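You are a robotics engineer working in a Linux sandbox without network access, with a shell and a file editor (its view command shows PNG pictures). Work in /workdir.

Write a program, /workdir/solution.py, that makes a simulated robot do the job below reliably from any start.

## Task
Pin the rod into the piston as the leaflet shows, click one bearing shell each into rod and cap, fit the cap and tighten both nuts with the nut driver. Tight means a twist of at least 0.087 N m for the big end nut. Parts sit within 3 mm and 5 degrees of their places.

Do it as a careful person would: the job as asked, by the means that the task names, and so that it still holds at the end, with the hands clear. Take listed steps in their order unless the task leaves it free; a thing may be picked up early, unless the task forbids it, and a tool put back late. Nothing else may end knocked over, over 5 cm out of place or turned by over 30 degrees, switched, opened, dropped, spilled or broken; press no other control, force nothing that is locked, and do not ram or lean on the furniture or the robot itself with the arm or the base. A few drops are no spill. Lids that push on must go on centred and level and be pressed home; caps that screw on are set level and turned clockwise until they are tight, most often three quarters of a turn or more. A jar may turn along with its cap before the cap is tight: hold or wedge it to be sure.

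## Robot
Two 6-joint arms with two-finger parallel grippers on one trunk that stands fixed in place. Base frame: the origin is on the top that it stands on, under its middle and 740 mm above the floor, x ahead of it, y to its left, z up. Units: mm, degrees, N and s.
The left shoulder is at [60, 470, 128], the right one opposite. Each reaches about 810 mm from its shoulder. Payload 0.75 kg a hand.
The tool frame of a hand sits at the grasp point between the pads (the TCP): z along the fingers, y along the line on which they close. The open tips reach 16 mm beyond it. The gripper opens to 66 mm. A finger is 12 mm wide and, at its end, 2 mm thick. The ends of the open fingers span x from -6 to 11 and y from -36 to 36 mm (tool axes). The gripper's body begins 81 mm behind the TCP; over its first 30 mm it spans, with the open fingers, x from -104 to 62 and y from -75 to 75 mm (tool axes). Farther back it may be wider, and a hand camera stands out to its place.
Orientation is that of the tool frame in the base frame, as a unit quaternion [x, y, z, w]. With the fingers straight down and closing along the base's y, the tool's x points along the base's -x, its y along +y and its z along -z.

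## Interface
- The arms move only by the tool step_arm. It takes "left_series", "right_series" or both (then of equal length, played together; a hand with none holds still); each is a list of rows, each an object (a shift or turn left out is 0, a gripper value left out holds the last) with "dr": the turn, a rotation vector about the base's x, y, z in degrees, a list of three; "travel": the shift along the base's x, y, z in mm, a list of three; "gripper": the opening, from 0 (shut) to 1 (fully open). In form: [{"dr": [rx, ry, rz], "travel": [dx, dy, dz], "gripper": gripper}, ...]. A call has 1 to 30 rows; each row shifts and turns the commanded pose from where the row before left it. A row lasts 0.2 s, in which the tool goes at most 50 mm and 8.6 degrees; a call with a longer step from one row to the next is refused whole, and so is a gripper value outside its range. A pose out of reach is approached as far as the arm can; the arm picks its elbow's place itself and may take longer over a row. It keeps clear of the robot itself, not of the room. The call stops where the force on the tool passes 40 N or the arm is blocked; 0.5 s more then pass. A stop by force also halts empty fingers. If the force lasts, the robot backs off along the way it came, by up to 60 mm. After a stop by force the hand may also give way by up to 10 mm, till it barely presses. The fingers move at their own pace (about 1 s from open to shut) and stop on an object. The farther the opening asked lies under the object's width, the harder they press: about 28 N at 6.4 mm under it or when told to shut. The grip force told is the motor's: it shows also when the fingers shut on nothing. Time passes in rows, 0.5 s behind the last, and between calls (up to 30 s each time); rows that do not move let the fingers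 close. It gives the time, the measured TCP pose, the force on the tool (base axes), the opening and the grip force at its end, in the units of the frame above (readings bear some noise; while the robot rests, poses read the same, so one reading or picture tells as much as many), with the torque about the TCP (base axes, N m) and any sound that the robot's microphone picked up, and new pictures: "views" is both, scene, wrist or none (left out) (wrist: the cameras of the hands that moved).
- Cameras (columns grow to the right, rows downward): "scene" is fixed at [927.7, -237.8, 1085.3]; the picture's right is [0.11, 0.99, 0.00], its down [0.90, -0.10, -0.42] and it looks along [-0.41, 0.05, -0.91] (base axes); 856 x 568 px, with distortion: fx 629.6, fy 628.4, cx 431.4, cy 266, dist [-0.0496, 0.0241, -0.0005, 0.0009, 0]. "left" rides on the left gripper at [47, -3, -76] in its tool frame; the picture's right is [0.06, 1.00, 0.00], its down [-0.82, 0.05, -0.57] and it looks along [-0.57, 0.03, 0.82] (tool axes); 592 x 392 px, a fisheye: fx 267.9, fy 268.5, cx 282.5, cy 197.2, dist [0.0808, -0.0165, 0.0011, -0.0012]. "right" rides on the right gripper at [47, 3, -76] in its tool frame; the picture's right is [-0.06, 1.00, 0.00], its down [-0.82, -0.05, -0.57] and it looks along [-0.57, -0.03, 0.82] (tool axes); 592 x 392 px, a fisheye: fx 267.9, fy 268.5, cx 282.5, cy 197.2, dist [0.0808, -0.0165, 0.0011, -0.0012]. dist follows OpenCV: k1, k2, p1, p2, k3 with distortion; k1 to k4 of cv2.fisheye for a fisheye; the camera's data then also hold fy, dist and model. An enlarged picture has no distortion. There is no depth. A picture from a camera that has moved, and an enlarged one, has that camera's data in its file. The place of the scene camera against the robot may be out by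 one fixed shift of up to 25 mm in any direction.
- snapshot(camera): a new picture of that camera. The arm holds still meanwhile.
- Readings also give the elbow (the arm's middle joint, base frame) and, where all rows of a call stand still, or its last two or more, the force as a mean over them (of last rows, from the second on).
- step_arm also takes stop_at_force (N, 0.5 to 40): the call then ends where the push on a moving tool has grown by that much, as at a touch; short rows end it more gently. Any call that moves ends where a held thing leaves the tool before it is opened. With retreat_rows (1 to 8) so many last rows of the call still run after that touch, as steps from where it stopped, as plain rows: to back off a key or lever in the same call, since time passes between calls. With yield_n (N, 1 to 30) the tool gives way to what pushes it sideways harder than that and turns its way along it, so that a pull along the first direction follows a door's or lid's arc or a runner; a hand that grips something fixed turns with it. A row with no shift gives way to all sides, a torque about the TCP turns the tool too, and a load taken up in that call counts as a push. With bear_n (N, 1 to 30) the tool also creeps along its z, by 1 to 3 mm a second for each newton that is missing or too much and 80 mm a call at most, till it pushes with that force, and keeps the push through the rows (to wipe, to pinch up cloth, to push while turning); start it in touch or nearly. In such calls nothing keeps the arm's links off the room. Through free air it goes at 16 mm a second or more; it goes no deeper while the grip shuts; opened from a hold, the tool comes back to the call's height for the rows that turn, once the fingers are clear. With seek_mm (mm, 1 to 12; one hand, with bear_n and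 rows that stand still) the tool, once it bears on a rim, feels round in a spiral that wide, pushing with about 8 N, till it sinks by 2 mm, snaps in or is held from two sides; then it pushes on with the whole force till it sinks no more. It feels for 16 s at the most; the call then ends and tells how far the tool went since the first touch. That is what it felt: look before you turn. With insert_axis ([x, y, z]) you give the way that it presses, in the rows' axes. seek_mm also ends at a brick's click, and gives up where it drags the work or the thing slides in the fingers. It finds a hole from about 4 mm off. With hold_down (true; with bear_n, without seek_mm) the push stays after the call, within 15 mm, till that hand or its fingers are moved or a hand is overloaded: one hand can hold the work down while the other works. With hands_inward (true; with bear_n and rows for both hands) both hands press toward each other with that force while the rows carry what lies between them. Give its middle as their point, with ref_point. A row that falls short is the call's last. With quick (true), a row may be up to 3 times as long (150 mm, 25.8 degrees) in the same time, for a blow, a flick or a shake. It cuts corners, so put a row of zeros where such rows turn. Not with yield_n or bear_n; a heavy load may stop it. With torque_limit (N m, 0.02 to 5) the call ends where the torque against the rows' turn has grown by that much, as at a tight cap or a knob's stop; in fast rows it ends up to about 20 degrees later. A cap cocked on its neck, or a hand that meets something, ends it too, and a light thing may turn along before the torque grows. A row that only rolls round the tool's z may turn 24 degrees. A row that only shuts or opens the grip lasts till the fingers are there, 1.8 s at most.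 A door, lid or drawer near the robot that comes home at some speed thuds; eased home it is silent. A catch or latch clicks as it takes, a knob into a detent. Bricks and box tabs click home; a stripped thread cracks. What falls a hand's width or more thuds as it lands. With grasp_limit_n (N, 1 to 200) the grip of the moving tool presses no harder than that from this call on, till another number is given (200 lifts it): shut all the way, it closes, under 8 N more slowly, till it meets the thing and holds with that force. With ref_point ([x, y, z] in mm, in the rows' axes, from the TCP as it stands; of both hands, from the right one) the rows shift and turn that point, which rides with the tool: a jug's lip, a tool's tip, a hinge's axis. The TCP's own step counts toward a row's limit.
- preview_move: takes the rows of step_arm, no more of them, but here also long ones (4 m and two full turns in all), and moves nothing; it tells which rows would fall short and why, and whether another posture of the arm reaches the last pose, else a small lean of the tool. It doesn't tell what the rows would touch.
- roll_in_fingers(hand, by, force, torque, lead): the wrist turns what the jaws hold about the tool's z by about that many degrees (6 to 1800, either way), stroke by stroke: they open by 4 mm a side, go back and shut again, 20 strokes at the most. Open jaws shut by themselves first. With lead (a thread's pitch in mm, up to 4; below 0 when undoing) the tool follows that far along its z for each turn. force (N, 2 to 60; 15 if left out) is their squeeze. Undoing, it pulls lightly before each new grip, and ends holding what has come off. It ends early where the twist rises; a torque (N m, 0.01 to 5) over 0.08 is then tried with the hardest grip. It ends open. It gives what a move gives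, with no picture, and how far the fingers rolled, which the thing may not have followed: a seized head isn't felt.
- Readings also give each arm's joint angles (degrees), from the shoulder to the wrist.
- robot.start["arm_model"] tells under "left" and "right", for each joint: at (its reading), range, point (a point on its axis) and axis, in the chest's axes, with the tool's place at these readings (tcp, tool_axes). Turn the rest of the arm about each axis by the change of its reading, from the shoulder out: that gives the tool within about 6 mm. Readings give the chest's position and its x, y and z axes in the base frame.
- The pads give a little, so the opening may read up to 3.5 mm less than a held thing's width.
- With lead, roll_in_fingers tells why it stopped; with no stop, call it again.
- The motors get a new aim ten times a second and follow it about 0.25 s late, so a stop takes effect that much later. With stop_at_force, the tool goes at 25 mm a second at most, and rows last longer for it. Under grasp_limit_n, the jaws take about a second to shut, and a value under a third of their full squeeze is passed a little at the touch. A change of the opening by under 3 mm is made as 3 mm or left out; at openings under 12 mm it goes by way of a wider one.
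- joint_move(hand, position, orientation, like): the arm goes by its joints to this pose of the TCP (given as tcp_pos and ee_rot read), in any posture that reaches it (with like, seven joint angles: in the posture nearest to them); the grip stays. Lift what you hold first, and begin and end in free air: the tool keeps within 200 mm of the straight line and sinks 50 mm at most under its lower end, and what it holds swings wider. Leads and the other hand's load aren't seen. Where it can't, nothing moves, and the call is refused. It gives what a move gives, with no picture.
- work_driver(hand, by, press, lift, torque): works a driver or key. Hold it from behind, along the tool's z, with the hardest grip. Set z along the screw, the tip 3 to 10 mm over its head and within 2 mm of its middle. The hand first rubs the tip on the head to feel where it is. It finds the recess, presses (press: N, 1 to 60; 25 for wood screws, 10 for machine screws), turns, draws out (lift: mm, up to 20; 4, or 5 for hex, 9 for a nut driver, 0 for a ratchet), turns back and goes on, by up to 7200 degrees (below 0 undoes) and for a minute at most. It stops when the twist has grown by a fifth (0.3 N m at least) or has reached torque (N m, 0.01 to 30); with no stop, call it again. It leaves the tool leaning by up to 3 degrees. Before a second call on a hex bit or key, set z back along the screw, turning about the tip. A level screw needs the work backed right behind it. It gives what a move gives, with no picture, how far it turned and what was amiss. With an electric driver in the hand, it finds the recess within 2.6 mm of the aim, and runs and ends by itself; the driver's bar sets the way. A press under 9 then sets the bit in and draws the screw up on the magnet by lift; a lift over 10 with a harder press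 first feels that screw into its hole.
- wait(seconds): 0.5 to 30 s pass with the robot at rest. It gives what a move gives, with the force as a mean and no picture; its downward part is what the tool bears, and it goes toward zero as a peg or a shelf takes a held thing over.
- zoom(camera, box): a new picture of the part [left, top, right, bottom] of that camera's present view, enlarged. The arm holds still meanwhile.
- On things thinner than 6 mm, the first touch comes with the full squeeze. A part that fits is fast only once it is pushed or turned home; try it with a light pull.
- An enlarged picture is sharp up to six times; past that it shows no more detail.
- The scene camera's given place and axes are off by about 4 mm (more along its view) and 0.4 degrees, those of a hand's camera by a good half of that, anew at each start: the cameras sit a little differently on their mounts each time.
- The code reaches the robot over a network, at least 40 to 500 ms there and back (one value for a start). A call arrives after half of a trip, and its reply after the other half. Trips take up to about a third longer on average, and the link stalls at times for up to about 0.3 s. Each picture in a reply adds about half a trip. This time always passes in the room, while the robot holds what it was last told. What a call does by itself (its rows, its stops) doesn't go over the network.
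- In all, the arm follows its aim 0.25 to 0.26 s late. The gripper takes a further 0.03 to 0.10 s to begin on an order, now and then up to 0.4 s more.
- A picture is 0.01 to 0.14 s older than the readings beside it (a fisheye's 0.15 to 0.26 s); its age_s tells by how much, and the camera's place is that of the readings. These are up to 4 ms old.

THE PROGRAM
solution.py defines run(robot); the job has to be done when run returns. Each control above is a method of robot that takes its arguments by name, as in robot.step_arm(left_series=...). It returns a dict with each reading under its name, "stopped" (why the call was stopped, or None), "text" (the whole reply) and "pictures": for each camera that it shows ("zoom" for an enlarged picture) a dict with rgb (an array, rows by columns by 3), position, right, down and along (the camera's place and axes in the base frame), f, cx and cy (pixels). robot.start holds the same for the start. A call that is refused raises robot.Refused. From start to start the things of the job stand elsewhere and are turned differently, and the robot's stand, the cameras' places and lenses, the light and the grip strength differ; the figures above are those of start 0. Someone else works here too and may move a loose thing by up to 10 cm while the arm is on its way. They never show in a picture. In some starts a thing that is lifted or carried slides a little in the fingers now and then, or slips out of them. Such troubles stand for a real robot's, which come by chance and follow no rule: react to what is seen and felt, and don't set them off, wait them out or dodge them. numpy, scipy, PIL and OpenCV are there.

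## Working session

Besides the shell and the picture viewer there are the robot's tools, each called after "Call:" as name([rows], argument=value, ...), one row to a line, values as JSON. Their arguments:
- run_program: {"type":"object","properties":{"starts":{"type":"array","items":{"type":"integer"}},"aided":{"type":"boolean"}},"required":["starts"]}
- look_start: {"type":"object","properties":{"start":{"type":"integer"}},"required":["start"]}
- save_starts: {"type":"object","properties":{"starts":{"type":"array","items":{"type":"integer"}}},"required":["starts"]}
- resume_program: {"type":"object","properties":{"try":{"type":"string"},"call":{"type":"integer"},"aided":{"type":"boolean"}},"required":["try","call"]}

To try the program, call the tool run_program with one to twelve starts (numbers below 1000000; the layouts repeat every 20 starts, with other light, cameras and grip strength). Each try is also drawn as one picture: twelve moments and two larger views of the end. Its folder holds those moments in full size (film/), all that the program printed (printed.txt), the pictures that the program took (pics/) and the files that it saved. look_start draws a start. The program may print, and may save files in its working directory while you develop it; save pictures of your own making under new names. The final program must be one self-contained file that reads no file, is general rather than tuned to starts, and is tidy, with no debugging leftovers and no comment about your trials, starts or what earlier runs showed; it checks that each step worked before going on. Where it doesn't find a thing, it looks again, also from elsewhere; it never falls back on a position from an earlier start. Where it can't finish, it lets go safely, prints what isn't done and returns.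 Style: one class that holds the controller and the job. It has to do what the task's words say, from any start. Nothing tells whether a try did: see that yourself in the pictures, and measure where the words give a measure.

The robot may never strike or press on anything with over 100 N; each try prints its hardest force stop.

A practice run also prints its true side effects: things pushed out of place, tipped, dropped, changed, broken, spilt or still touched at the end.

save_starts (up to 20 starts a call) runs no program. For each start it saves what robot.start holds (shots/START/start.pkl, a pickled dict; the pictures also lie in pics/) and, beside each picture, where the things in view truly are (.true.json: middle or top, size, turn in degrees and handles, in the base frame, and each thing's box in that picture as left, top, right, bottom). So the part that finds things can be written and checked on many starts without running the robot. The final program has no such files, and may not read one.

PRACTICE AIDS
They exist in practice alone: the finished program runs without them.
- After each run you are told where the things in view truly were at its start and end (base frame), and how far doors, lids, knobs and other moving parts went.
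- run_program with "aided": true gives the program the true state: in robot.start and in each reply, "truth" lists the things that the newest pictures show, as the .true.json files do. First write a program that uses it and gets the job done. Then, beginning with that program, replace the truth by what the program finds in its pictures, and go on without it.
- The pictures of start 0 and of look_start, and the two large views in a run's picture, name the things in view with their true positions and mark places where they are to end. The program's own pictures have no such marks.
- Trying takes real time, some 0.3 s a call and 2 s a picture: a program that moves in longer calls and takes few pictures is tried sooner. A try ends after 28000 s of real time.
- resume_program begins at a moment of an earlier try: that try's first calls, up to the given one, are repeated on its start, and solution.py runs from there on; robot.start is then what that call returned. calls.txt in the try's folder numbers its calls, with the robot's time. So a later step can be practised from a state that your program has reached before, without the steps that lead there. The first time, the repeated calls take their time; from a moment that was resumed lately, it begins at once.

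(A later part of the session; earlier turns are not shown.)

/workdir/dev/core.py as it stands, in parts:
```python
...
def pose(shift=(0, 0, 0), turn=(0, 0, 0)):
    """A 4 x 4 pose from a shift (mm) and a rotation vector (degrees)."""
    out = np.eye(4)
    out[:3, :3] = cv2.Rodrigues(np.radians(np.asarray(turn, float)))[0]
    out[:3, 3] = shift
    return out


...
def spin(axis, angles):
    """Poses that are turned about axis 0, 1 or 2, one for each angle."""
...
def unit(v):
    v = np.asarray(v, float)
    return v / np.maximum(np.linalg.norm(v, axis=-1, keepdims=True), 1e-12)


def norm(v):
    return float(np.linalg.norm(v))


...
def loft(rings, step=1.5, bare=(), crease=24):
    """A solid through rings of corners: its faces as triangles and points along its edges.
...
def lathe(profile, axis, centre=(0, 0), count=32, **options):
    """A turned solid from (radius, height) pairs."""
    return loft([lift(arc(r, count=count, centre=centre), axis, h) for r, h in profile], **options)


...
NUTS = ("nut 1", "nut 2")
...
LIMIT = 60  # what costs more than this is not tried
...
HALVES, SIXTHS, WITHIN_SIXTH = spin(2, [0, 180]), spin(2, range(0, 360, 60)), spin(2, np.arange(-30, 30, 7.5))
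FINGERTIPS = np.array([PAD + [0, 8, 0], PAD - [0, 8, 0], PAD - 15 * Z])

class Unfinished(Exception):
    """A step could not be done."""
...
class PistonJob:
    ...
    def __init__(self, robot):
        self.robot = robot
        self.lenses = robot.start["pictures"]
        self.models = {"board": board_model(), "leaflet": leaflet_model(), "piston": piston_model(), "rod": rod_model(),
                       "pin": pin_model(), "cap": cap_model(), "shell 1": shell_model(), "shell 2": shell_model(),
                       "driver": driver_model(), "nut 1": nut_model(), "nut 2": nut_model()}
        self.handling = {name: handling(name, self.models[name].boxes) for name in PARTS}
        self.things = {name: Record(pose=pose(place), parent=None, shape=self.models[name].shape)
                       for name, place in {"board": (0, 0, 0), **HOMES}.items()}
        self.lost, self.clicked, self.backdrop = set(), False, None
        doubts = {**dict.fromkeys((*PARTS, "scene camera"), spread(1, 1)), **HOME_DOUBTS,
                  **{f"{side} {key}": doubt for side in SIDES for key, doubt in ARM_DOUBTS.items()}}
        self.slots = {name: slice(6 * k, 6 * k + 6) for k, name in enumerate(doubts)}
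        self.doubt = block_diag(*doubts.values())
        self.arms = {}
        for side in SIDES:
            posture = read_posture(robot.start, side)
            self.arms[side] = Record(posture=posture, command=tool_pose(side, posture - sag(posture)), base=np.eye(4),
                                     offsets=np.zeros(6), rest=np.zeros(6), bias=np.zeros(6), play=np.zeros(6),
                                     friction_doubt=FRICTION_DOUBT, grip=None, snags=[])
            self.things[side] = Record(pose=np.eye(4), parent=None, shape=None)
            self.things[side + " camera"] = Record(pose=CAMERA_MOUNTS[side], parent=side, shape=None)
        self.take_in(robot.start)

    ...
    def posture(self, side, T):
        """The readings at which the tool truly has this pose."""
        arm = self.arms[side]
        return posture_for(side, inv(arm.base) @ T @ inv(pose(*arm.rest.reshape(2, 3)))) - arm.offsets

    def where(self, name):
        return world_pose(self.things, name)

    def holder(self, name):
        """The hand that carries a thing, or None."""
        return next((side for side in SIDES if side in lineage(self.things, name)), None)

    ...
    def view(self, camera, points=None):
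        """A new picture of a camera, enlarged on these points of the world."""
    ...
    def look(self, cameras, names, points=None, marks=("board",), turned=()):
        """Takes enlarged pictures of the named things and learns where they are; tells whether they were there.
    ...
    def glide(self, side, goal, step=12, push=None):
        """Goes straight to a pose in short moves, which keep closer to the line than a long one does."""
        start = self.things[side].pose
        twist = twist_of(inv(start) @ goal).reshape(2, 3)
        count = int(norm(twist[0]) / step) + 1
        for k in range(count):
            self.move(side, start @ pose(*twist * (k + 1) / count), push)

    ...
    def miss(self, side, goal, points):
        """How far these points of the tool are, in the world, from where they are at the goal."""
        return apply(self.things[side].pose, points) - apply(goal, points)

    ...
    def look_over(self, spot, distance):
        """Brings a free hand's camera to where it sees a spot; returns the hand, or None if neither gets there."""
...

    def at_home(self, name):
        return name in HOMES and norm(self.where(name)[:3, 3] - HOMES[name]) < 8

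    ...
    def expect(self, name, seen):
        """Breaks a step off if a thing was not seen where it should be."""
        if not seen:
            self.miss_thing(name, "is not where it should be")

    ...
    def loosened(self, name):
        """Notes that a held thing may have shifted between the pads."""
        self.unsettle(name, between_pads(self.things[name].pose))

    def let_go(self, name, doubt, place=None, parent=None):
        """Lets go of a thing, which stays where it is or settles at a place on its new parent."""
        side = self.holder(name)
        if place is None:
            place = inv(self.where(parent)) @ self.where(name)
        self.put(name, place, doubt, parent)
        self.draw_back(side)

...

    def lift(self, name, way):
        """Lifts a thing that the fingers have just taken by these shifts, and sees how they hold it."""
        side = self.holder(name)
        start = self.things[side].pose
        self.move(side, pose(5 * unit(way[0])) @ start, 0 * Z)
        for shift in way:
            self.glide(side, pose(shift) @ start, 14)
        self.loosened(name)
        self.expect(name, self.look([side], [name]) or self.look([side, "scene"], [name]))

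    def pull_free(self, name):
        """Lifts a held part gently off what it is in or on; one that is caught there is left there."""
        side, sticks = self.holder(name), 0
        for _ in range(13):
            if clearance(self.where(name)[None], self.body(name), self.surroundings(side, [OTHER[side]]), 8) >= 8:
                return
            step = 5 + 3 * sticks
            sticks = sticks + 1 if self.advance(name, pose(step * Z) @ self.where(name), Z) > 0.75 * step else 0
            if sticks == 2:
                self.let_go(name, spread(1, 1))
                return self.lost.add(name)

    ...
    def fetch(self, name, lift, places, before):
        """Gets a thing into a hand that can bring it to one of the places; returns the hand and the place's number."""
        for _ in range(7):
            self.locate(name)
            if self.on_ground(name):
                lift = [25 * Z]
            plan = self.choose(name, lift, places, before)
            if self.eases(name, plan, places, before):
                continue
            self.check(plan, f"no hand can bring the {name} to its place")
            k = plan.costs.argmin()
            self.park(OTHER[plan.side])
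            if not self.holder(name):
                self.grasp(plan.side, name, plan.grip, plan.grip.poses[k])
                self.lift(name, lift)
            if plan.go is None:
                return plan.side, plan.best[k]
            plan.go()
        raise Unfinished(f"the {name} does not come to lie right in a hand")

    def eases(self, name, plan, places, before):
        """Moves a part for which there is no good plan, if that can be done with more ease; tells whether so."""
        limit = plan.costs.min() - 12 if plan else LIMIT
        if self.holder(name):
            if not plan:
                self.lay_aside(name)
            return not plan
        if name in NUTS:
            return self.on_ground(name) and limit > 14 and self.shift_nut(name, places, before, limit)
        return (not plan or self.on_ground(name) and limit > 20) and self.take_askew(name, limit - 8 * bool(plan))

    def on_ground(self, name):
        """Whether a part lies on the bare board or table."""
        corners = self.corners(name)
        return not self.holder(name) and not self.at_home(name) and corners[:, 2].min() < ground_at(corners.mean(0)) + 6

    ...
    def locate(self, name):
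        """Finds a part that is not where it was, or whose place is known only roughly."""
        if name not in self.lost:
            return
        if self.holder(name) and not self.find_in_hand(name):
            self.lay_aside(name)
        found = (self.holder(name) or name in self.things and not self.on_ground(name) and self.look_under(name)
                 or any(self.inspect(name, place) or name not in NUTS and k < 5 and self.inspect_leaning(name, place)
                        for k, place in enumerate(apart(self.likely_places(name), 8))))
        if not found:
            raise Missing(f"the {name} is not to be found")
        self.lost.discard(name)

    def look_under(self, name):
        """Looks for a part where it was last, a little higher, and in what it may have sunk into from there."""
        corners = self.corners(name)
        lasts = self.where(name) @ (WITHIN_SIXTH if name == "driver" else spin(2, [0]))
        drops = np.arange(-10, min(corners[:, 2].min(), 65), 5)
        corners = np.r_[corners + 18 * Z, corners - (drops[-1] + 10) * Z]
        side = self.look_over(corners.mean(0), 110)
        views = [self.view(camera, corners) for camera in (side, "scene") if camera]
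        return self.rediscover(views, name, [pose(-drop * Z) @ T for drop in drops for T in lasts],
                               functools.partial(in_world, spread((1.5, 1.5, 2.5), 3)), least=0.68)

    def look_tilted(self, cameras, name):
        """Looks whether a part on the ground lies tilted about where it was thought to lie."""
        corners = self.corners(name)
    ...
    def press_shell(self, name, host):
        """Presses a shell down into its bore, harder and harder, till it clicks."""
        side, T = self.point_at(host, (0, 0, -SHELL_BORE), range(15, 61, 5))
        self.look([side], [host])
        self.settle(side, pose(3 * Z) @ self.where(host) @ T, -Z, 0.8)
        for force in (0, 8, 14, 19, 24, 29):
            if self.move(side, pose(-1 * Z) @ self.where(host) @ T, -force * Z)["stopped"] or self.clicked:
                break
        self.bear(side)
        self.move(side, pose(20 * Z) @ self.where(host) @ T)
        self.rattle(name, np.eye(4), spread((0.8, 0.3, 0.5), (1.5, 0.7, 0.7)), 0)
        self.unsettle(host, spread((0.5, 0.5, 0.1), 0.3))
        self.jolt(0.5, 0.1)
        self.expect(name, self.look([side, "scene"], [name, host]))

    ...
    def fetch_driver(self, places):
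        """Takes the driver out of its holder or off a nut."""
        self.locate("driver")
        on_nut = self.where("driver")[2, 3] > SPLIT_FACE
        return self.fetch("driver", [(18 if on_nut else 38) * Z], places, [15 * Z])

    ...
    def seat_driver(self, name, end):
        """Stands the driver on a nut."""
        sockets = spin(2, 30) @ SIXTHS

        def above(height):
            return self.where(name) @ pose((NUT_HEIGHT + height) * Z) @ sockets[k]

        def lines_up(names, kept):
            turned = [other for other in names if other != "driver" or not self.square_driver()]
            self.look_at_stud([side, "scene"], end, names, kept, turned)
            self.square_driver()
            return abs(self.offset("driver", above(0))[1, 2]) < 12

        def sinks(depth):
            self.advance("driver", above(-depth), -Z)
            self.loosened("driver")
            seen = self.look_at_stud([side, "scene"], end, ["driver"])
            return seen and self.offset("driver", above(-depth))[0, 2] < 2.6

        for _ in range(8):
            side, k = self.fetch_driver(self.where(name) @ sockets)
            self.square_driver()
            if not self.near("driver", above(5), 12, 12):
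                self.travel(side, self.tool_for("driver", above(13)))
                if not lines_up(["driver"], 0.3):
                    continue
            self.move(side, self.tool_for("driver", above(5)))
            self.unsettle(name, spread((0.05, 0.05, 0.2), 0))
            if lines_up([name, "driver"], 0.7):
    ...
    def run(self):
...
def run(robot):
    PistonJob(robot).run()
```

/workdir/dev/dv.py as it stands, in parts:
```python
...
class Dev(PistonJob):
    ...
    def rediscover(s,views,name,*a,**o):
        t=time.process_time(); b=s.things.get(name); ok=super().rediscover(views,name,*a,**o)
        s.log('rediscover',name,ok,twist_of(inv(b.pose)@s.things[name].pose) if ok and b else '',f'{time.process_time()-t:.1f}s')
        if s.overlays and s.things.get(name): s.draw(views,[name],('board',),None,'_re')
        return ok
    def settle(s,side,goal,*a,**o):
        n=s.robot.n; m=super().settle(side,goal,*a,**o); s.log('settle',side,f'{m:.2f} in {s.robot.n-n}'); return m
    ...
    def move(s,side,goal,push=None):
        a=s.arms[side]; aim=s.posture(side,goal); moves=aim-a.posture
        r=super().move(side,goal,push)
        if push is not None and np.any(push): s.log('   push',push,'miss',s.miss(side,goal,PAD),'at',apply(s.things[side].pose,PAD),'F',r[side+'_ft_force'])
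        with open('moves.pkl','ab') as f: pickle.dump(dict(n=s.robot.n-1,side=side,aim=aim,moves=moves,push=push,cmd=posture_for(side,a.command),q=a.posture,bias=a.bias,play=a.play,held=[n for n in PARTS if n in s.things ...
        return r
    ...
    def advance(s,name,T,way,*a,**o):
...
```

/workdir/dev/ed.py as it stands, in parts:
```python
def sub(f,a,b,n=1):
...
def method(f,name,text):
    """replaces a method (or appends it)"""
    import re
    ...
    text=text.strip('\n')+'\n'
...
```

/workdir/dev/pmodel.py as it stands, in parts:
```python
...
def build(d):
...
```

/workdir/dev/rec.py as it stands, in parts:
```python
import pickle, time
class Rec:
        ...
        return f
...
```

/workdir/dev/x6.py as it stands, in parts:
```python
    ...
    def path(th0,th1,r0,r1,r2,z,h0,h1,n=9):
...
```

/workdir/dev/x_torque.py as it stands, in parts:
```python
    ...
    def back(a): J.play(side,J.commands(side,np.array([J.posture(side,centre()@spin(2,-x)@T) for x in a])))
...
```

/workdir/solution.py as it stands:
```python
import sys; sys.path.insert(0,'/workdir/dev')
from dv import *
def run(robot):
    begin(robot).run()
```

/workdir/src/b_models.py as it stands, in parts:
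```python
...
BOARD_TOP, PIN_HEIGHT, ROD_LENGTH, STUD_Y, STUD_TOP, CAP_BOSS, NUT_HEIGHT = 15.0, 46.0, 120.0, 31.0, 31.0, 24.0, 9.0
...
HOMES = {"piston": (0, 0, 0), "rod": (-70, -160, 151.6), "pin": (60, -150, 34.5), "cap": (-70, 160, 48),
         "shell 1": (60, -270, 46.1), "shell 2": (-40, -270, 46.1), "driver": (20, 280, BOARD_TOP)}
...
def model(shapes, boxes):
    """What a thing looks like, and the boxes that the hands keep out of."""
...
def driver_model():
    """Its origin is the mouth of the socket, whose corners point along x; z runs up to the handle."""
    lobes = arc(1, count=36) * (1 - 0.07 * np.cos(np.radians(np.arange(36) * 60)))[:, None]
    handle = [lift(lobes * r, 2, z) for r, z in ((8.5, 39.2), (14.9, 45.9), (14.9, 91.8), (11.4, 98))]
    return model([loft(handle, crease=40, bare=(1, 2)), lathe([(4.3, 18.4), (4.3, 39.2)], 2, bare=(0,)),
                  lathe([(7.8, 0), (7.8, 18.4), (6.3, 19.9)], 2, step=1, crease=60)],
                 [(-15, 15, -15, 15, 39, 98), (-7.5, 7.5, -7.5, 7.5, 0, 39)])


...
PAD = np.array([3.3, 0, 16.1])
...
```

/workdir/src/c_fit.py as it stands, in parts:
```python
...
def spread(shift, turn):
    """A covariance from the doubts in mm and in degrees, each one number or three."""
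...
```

View /workdir/pics/m.png

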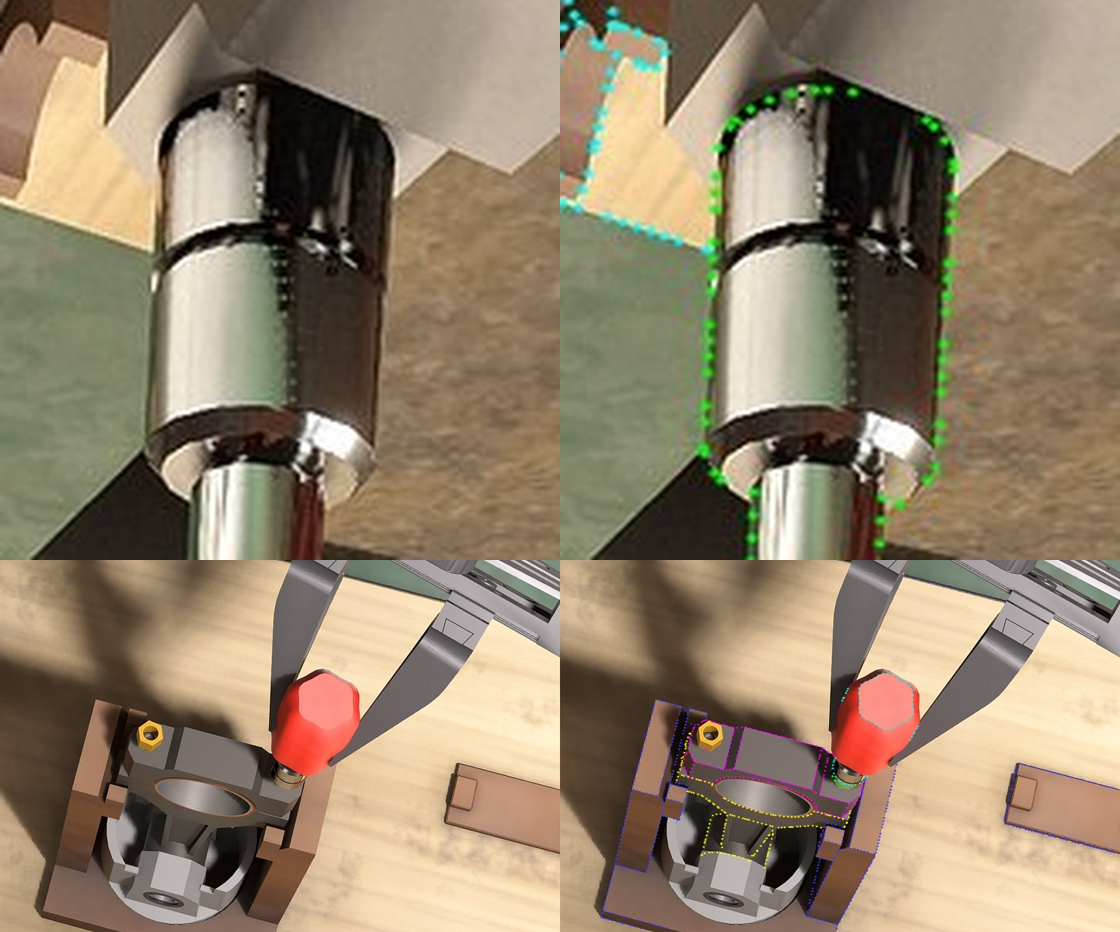

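```bash
cd /workdir; cp -r src old/src_068b; cd dev; python - <<'E'
from ed import *
sub('m','''    return model([loft(handle, crease=40, bare=(1, 2)), lathe([(4.3, 18.4), (4.3, 39.2)], 2, bare=(0,)),
                  lathe([(7.8, 0), (7.8, 18.4), (6.3, 19.9)], 2, step=1, crease=60)],''',
'''    socket = [(7.8, 0), (7.8, 7.9), (7.3, 8), (7.3, 8.9), (7.8, 9), (7.8, 18.4), (6.3, 19.9)]
    return model([loft(handle, crease=40, bare=(1, 2)), lathe([(4.3, 18.4), (4.3, 39.2)], 2, bare=(0,)),
                  lathe(socket, 2, step=1, crease=60, bare=(2, 3))],''')
sub('e','''FINGERTIPS = np.array(''','''SWAYS = 2.2 * np.array([0 * X, X, -X, Y, -Y, 0 * X, X + Y, -X - Y, X - Y, Y - X])
FINGERTIPS = np.array(''')
sub('e','''self.lost, self.clicked, self.backdrop = set(), False, None''','''self.lost, self.sources, self.clicked, self.backdrop = set(), {}, False, None''')
sub('e','''    def at_home(self, name):
        return name in HOMES and norm(self.where(name)[:3, 3] - HOMES[name]) < 8''','''    def at_home(self, name, reach=8):
        return name in HOMES and norm(self.where(name)[:3, 3] - HOMES[name]) < reach''')
method('f','lift','''    def lift(self, name, way):
        """Lifts a thing that the fingers have just taken by these shifts, and sees how they hold it.

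        One that sticks is swayed from side to side; if that does not free it, it is put back.
        """
        side, up = self.holder(name), unit(way[0])
        start, source = self.things[side].pose, self.where(name)
        self.sources[name] = source
        self.advance(name, pose(5 * up) @ source, up)
        for shift in np.linspace(5 * up, way[0], int(norm(way[0]) / 14) + 2)[1:]:
            if all(self.advance(name, pose(shift + sway) @ source, up) > 4 for sway in SWAYS):
                self.glide(side, start, 8, 0 * Z)
                self.let_go(name, spread(0.7, 1), source)
                raise Unfinished(f"the {name} sticks")
        for shift in way[1:]:
            self.glide(side, pose(shift) @ start, 14)
        self.loosened(name)
        self.expect(name, self.look([side], [name]) or self.look([side, "scene"], [name]))
''')
sub('f','''            if sticks == 2:
                self.let_go''','''            if sticks == (2 if name in ("pin", *NUTS) else 3):
                self.let_go''')
sub('f','''            if self.on_ground(name):
                lift = [25 * Z]''','''            if self.on_ground(name) and not self.at_home(name, 25):
                lift = [25 * Z]''')
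sub('f','''limit = plan.costs.min() - 12 if plan else LIMIT''','''limit = plan.costs.min() - 12 if plan else 2.5 * LIMIT''')
method('f','look_under','''    def look_under(self, name):
        """Looks for a part where it was last, a little higher, in what it may have sunk into, and where it was taken."""
        corners, last, turns = self.corners(name), self.where(name), WITHIN_SIXTH if name == "driver" else HALVES[:1]
        drops = np.arange(-10, min(corners[:, 2].min(), 65), 5)
        corners = np.r_[corners + 18 * Z, corners - (drops[-1] + 10) * Z]
        places = [pose(-drop * Z) @ last for drop in drops]
        if name in self.sources and norm((self.sources[name] - last)[:2, 3]) < 25:
            places.append(self.sources[name])
        side = self.look_over(corners.mean(0), 110)
        views = [self.view(camera, corners) for camera in (side, "scene") if camera]
        return self.rediscover(views, name, [T @ turn for T in places for turn in turns],
                               functools.partial(in_world, spread((1.5, 1.5, 2.5), 3)), least=0.68)
''')
sub('g','''        self.settle(side, pose(3 * Z) @ self.where(host) @ T, -Z, 0.8)
        for force in (0, 8, 14, 19, 24, 29):
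            if self.move(side, pose(-1 * Z) @ self.where(host) @ T, -force * Z)["stopped"] or self.clicked:
                break
''','''        goal, lead = pose(-1 * Z) @ self.where(host) @ T, 0 * Z
        self.settle(side, pose(4 * Z) @ goal, -Z, 0.8)
        for force in (0, 8, 14, 19, 24, 29):
            if self.move(side, pose(lead) @ goal, -force * Z)["stopped"] or self.clicked:
                break
            drift = self.miss(side, goal, PAD) * [1, 1, 0]
            if norm(drift) > 4.2:
                self.arms[side].snags.append(self.posture(side, goal))
                break
            lead = lead - 0.7 * drift * (norm(drift) > 2.4)
''')
sub('g','''"""Presses a shell down into its bore, harder and harder, till it clicks."""''','''"""Presses a shell down into its bore, harder and harder, till it clicks or the fingertips start to slide."""''')
sub('g','''        """Stands the driver on a nut."""
        sockets = spin(2, 30) @ SIXTHS

        def above(height):
            return self.where(name) @ pose((NUT_HEIGHT + height) * Z) @ sockets[k]
''','''        """Stands the driver on a nut; where it misses, it feels farther and nearer, which the hand sees worst."""
        sockets = spin(2, 30) @ SIXTHS

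        def above(height):
            heading = unit(self.things[side].pose[:3, 2] * [1, 1, 0])
            return pose(ahead * heading) @ self.where(name) @ pose((NUT_HEIGHT + height) * Z) @ sockets[k]
''')
sub('g','''        for _ in range(8):
            side, k = self.fetch_driver(self.where(name) @ sockets)''','''        for ahead in (0, 0, 1, -1, 0, 1.8, -1.8, 0):
            side, k = self.fetch_driver(self.where(name) @ sockets)''')
E
cd ..; cat build.py; cat dev/dv.py; grep -n "^X, Y\|^X =" src/*.py; awk 'length>120{print FILENAME": "FNR}' src/*.py
```

```text
"""python build.py [final | SCRIPT]: concatenates src into dev/core.py; solution.py is the final file or a dev stub"""
import sys,glob
src=''.join(open(f).read() for f in sorted(glob.glob('/workdir/src/*.py')))
open('/workdir/dev/core.py','w').write(src)
if len(sys.argv)>1:
    open('/workdir/solution.py','w').write(src if sys.argv[1]=='final' else "import sys; sys.path.insert(0,'/workdir/dev')\n"+open(f'/workdir/dev/{sys.argv[1]}.py').read())
"""dev wrapper: logging, checkpoints, overlays"""
import pickle, time, os, glob
from tools import *
from rec import Rec
import core
np.set_printoptions(precision=2,suppress=True,linewidth=200)
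def describe(T):
    z=T[:3,2]; return 'tilt %.0f head %.0f'%(np.degrees(np.arccos(np.clip(-z[2],-1,1))),np.degrees(np.arctan2(z[1],z[0])))+' x '+str(T[:3,0])+' at '+str(T[:3,3].round(0))
class Dev(PistonJob):
    overlays=True; time_limit=2800
    def log(s,*a):
        with open('log.txt','a') as f: print(f'[{s.robot.n-1} t{getattr(s,"t",0):.0f}]',*a,file=f)
    def take_in(s,r):
        s.t=r['t']; s.reply=r
        if s.t>s.time_limit: s.log('TIME LIMIT'); raise TimeoutError('dev time limit')
        for l in r.get('text','').split('\n'):
            if any(w in l for w in ('sound','click','thud','crack','heard')): s.log('SOUND',l,repr(r.get('heard')))
        if r.get('stopped'): s.log('STOP',r['stopped'])
        return super().take_in(r)
    def match(s,*a,**o):
        s.last_fit=super().match(*a,**o); return s.last_fit
    def draw(s,views,names,marks,f=None,tag=''):
        th={n:Record(**vars(t)) for n,t in s.things.items()}
        if f:
            for n in f.poses: th[n].pose=f.poses[n]
        for v in views:
            order=[*names,*marks]; order+=[n for n in th if th[n].shape is not None and n not in order]
            B=[(th[n].shape if n in (*names,*marks) else blind(th[n].shape),world_pose(th,n)) for n in order]
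            im=np.concatenate([v.picture['rgb'],overlay(v.picture,world_pose(th,v.carrier),B,1,6)],1)
            Image.fromarray(im).save(f'look_{s.robot.n-1:04d}_{v.carrier.split()[0]}{tag}.jpg',quality=88)
    def recognise(s,views,names,marks=('board',),**o):
        t=time.process_time(); ok=super().recognise(views,names,marks,**o); f=s.last_fit
        s.log('look',' '.join(v.carrier.split()[0] for v in views),'ok' if not ok and f.share>0.6 else 'FAIL',' '.join(f'{n}:{a:.2f}/{b}' for n,(a,b) in f.match.items()),f'{time.process_time()-t:.1f}s')
        for k,n in enumerate(f.poses):
            if n!='scene camera' and np.abs(f.twists[6*k:6*k+6]).max()>0.6: s.log('     ',n,f.twists[6*k:6*k+6])
        if s.overlays: s.draw(views,names,marks,f)
        return ok
    def rediscover(s,views,name,*a,**o):
        t=time.process_time(); b=s.things.get(name); ok=super().rediscover(views,name,*a,**o)
        s.log('rediscover',name,ok,twist_of(inv(b.pose)@s.things[name].pose) if ok and b else '',f'{time.process_time()-t:.1f}s')
        if s.overlays and s.things.get(name): s.draw(views,[name],('board',),None,'_re')
        return ok
    def settle(s,side,goal,*a,**o):
        n=s.robot.n; m=super().settle(side,goal,*a,**o); s.log('settle',side,f'{m:.2f} in {s.robot.n-n}'); return m
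    def fingers(s,side,gap,*a,**o):
        g=super().fingers(side,gap,*a,**o); s.log('fingers',side,gap,'->',g,'force',s.reply[side+'_gripper_force']); return g
    def move(s,side,goal,push=None):
        a=s.arms[side]; aim=s.posture(side,goal); moves=aim-a.posture
        r=super().move(side,goal,push)
        if push is not None and np.any(push): s.log('   push',push,'miss',s.miss(side,goal,PAD),'at',apply(s.things[side].pose,PAD),'F',r[side+'_ft_force'])
        with open('moves.pkl','ab') as f: pickle.dump(dict(n=s.robot.n-1,side=side,aim=aim,moves=moves,push=push,cmd=posture_for(side,a.command),q=a.posture,bias=a.bias,play=a.play,held=[n for n in PARTS if n in s.things and s.holder(n)==side]),f)
        return r
    def choose(s,name,*a,**o):
        t=time.process_time(); c=super().choose(name,*a,**o)
        if c is None: s.log('choose',name,'NONE 0.0',f'{time.process_time()-t:.1f}s'); return c
        s.log('choose',name,c.side[0]+(c.go.func.__name__[0] if c.go else 'd'),round(float(c.costs.min()),1),c.grip.width,describe(s.where(name)@c.grip.poses[c.costs.argmin()]),f'{time.process_time()-t:.1f}s'); return c
    def advance(s,name,T,way,*a,**o):
        r=super().advance(name,T,way,*a,**o); s.log('advance',name,'to',T[:3,3],'short %.1f'%r,'off',twist_of(inv(T)@s.where(name))); return r
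    def travel(s,side,goal,*a,**o):
        t=time.process_time(); n=s.robot.n; super().travel(side,goal,*a,**o); s.log('travel',side,describe(s.things[side].pose),f'{time.process_time()-t:.1f}s')
    def save(s,tag):
        d={k:v for k,v in vars(s).items() if k not in('robot','reply','models','last_fit','handling')}
        pickle.dump(d,open(f'ck_{tag}.pkl','wb')); s.log('checkpoint',tag)
    done=0; stop_at=99
    def steps(s):
        for k,(text,step) in enumerate(super().steps()):
            if s.done<=k<s.stop_at: s.log('=== STEP',k,text); yield text,step
    def attempt(s,step,tries):
        def logged():
            try: return step()
            except Exception as e:
                import traceback; s.log('TROUBLE',repr(e),' < '.join(f'{f.name}:{f.lineno}' for f in traceback.extract_tb(e.__traceback__)[::-1][:5])); raise
        r=super().attempt(logged,tries)
        if not r and step!=s.withdraw: s.done+=1; s.save(f's{s.done}')
        return r
    def offset(s,name,T):
        o=super().offset(name,T)
        if norm(o[1])<15 and norm(o[0])<30: s.log('   offset',name,o.ravel())
        return o
    def rod_offset(s): o=super().rod_offset(); s.log('   rod offset',o); return o
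    def stroke(s,side,centre,T,angle,*a):
        g=super().stroke(side,centre,T,angle,*a); s.log('stroke',angle,'gap',g); return g
    def widest_arc(s,*a):
        r=super().widest_arc(*a); s.log('arc',r[0],describe(r[1]),r[2]); return r
    def follow_board(s):
        b=s.arms['left'].base; super().follow_board(); s.log('follow_board',twist_of(b@inv(s.arms['left'].base)))
    def inspect(s,name,place):
        s.log('inspect',name,np.round(place)); return super().inspect(name,place)
    def shift_nut(s,name,*a):
        s.log('shift',name,s.where(name)[:3,3]); r=super().shift_nut(name,*a); s.log('shifted',r,s.where(name)[:3,3]); return r
    def sift(s,side,name,gap,angles,poses_for,costs_of):
        t=time.process_time(); r=super().sift(side,name,gap,angles,poses_for,costs_of); T=poses_for(r[2])[0]; s.log('sift',name,side,gap,'%.1f'%r[0],r[2][0].round(),describe(T),s.posture(side,T).round(),f'{time.process_time()-t:.1f}s'); return r
    def locate(s,name):
        l=name in s.lost; super().locate(name)
        if l: s.log('located',name,twist_of(s.where(name)))
    def off(s,side,goal): return twist_of(inv(goal)@s.things[side].pose)
    def shot(s,camera,points=None,tag=''):
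        v=s.view(camera,points); Image.fromarray(v.picture['rgb']).save(f'shot_{s.robot.n-1:04d}_{camera}{tag}.jpg',quality=90); return v
def begin(robot,ck=None):
    robot=Rec(robot); J=Dev(robot)
    if ck:
        d=pickle.load(open(ck,'rb')); vars(J).update(d)
        robot.n=int([l for l in open(os.path.dirname(ck)+'/log.txt') if l.strip().endswith('checkpoint '+os.path.basename(ck)[3:-4])][0][1:].split()[0])+1
        for a in J.arms.values():
            if np.shape(getattr(a,'friction_doubt',0))!=(12,12): a.friction_doubt=FRICTION_DOUBT; a.bias=a.bias*0; a.play=a.play*0
        for n in J.things:
            if n in J.models: J.things[n].shape=J.models[n].shape
    return J
src/a_geometry.py:13:X, Y, Z = np.eye(3)
src/f_steps.py: 380
```

```bash
cd /workdir/dev; python - <<'E'
from ed import *
sub('f','''"""Looks for a part where it was last, a little higher, in what it may have sunk into, and where it was taken."""''','''"""Looks for a part where it was last, a little higher, in what it may have sunk into, and where it lay."""''')
sub('g','''"""Presses a shell down into its bore, harder and harder, till it clicks or the fingertips start to slide."""''','''"""Presses a shell down into its bore, harder and harder, till it clicks or the fingertips slide."""''')
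E
cat tools.py rec.py full.py; cd ..; python build.py; cd dev; (timeout 400 python dry.py 1-12 12 2>&1 | tail -5)
```

```text
import os, json, glob, pickle, numpy as np, cv2
from PIL import Image
from core import *
def loadpic(path):
    p=json.load(open(path.replace('.png','.json')))
    p={k:(np.array(v) if isinstance(v,list) else v) for k,v in p.items()}
    p['rgb']=np.array(Image.open(path).convert('RGB')); p['name']=path
    return p
def overlay(pic,cam,bodies,scale=1,spacing=3,colors=None):
    im=pic['rgb'].copy()
    if scale!=1: im=cv2.resize(im,None,fx=scale,fy=scale,interpolation=cv2.INTER_CUBIC)
    vis=visible_edges(pic,cam,bodies,spacing)
    cols=[(0,255,0),(0,255,255),(255,0,255),(60,60,255),(255,255,0),(255,0,0)]
    for k,((s,T),ix) in enumerate(zip(bodies,vis)):
        if not len(ix): continue
        px=project(pic,apply(inv(cam)@T,s.points[ix]))
        for u in (px+0.5)*scale-0.5:
            cv2.circle(im,(int(round(u[0]*16)),int(round(u[1]*16))),12,cols[k%6] if colors is None else colors[k],-1,cv2.LINE_AA,4)
    return im
def tile(ims,out,cols=2,w=None):
    if w: ims=[cv2.resize(i,(w,int(i.shape[0]*w/i.shape[1])),interpolation=cv2.INTER_AREA) for i in ims]
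    W=max(i.shape[1] for i in ims);H=max(i.shape[0] for i in ims);rows=(len(ims)+cols-1)//cols
    M=np.zeros((H*rows,W*cols,3),np.uint8)
    for j,i in enumerate(ims): M[(j//cols)*H:(j//cols)*H+i.shape[0],(j%cols)*W:(j%cols)*W+i.shape[1]]=i
    Image.fromarray(M).save(out)
BOARD={s:pose((555,30,0)) for s in range(20)}
BOARD.update({5:pose((505,-20,0)),15:pose((505,-20,0)),9:pose((555,-20,0)),10:pose((555,-70,0)),11:pose((505,-70,0)),16:pose((371.2,-10.9,0),(0,0,45))})
from rec import load
def toolpose(r,h):
    T=np.eye(4); T[:3,:3]=Rotation.from_quat(r[h+'_ee_rot']).as_matrix(); T[:3,3]=r[h+'_tcp_pos']; return T
def runpics(d,only=None):
    """[(picture, call name, kwargs, last reply with readings)] in order"""
    files=sorted(glob.glob(d+'/pics/*.png'),key=lambda f:int(os.path.basename(f).split('_')[0])); out=[]; last=None; used={}
    for n,name,kw,r,dt in load(d):
        if 'left_tcp_pos' in r: last=r
        for c in r['pictures']:
            fs=[f for f in files if f.endswith('_'+c+'.png')]; i=used.get(c,0); used[c]=i+1
            if only is not None and n not in only: continue
            p=loadpic(fs[i]); p['cam']=kw.get('camera',c); p['call']=n; out.append((p,name,kw,last))
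    return out
import pickle, time
class Rec:
    """dev only: records calls and replies"""
    def __init__(s, robot):
        s.r=robot; s.start=robot.start; s.Refused=robot.Refused; s.f=open('calls.pkl','wb'); s.n=0
        s.put('start',{},robot.start,0)
    def put(s,name,kw,r,dt):
        q=dict(r); q['pictures']={c:{k:v for k,v in p.items() if k!='rgb'} for c,p in r.get('pictures',{}).items()}
        pickle.dump((s.n,name,kw,q,dt),s.f); s.f.flush(); s.n+=1
    def __getattr__(s,name):
        def f(**kw):
            t=time.time()
            r=getattr(s.r,name)(**kw); s.put(name,kw,r,time.time()-t); return r
        return f
def load(d):
    out=[]
    with open(d+'/calls.pkl','rb') as f:
        while True:
            try: out.append(pickle.load(f))
            except EOFError: return out
from dv import *
def run(robot):
    begin(robot).run()
12 done 22s len 29.8 piston ls 20.9 | piston ld 8.9 | rod rh 12.5 | rod ld 2.7 | pin rh 9.4 | pin ld 1.7 | shell 2 rd 6.0 | shell 1 rh 7.5 | shell 1 ld 0.5 | cap lh 7.5 | cap rd 1.0 | nut 1 ld 4.1 | nut 2 rs 15.2 | nut 2 rd 5.4 | driver ld 3.7 | driver ld 3.6 | driver ld 4.4
```

```bash
cd /workdir; cat > build.py <<'E'
"""python build.py [final | logged | SCRIPT]: concatenates src into dev/core.py; solution.py is the final file, that with logging, or a dev stub"""
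import sys,glob,re
src=''.join(open(f).read() for f in sorted(glob.glob('/workdir/src/*.py')))
open('/workdir/dev/core.py','w').write(src)
rd=lambda n: open(f'/workdir/dev/{n}.py').read()
if len(sys.argv)>1:
    if sys.argv[1]=='final': out=src
    elif sys.argv[1]=='logged':
        t=rd('tools'); dv=rd('dv')
        dv=re.sub(r'^(from tools import \*|from rec import Rec|import core)\n','',dv[:dv.index('def begin')],flags=re.M)
        out=src+'\nfrom PIL import Image\n'+t[t.index('def overlay'):t.index('def tile')]+rd('rec').split('def load')[0]+dv+'def run(robot):\n    Dev(Rec(robot)).run()\n'
        out=out.replace("pickle.dump(d,open(f'ck_{tag}.pkl','wb'))","pickle.dump(plain(d),open(f'ck_{tag}.pkl','wb'))")
        out+='''def plain(x):
    if isinstance(x,dict): return {k:plain(v) for k,v in x.items()}
    return x
'''
    else: out="import sys; sys.path.insert(0,'/workdir/dev')\n"+rd(sys.argv[1])
    open('/workdir/solution.py','w').write(out)
E
head -20 src/a_geometry.py; python build.py logged; python -c "
import solution; print(solution.Dev, solution.Record)"; ls /workdir/runs | tail -3
```

```text
import functools
import itertools
from types import SimpleNamespace as Record

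import cv2
import numpy as np
from numpy.lib.stride_tricks import sliding_window_view
from scipy.linalg import block_diag
from scipy.ndimage import maximum_filter
from scipy.optimize import nnls
from scipy.spatial.transform import Rotation

X, Y, Z = np.eye(3)


# ---------------------------------------------------------------- poses

def pose(shift=(0, 0, 0), turn=(0, 0, 0)):
    """A 4 x 4 pose from a shift (mm) and a rotation vector (degrees)."""
    out = np.eye(4)
<class 'solution.Dev'> <class 'types.SimpleNamespace'>
068_start62
068_start67
068_start70
```

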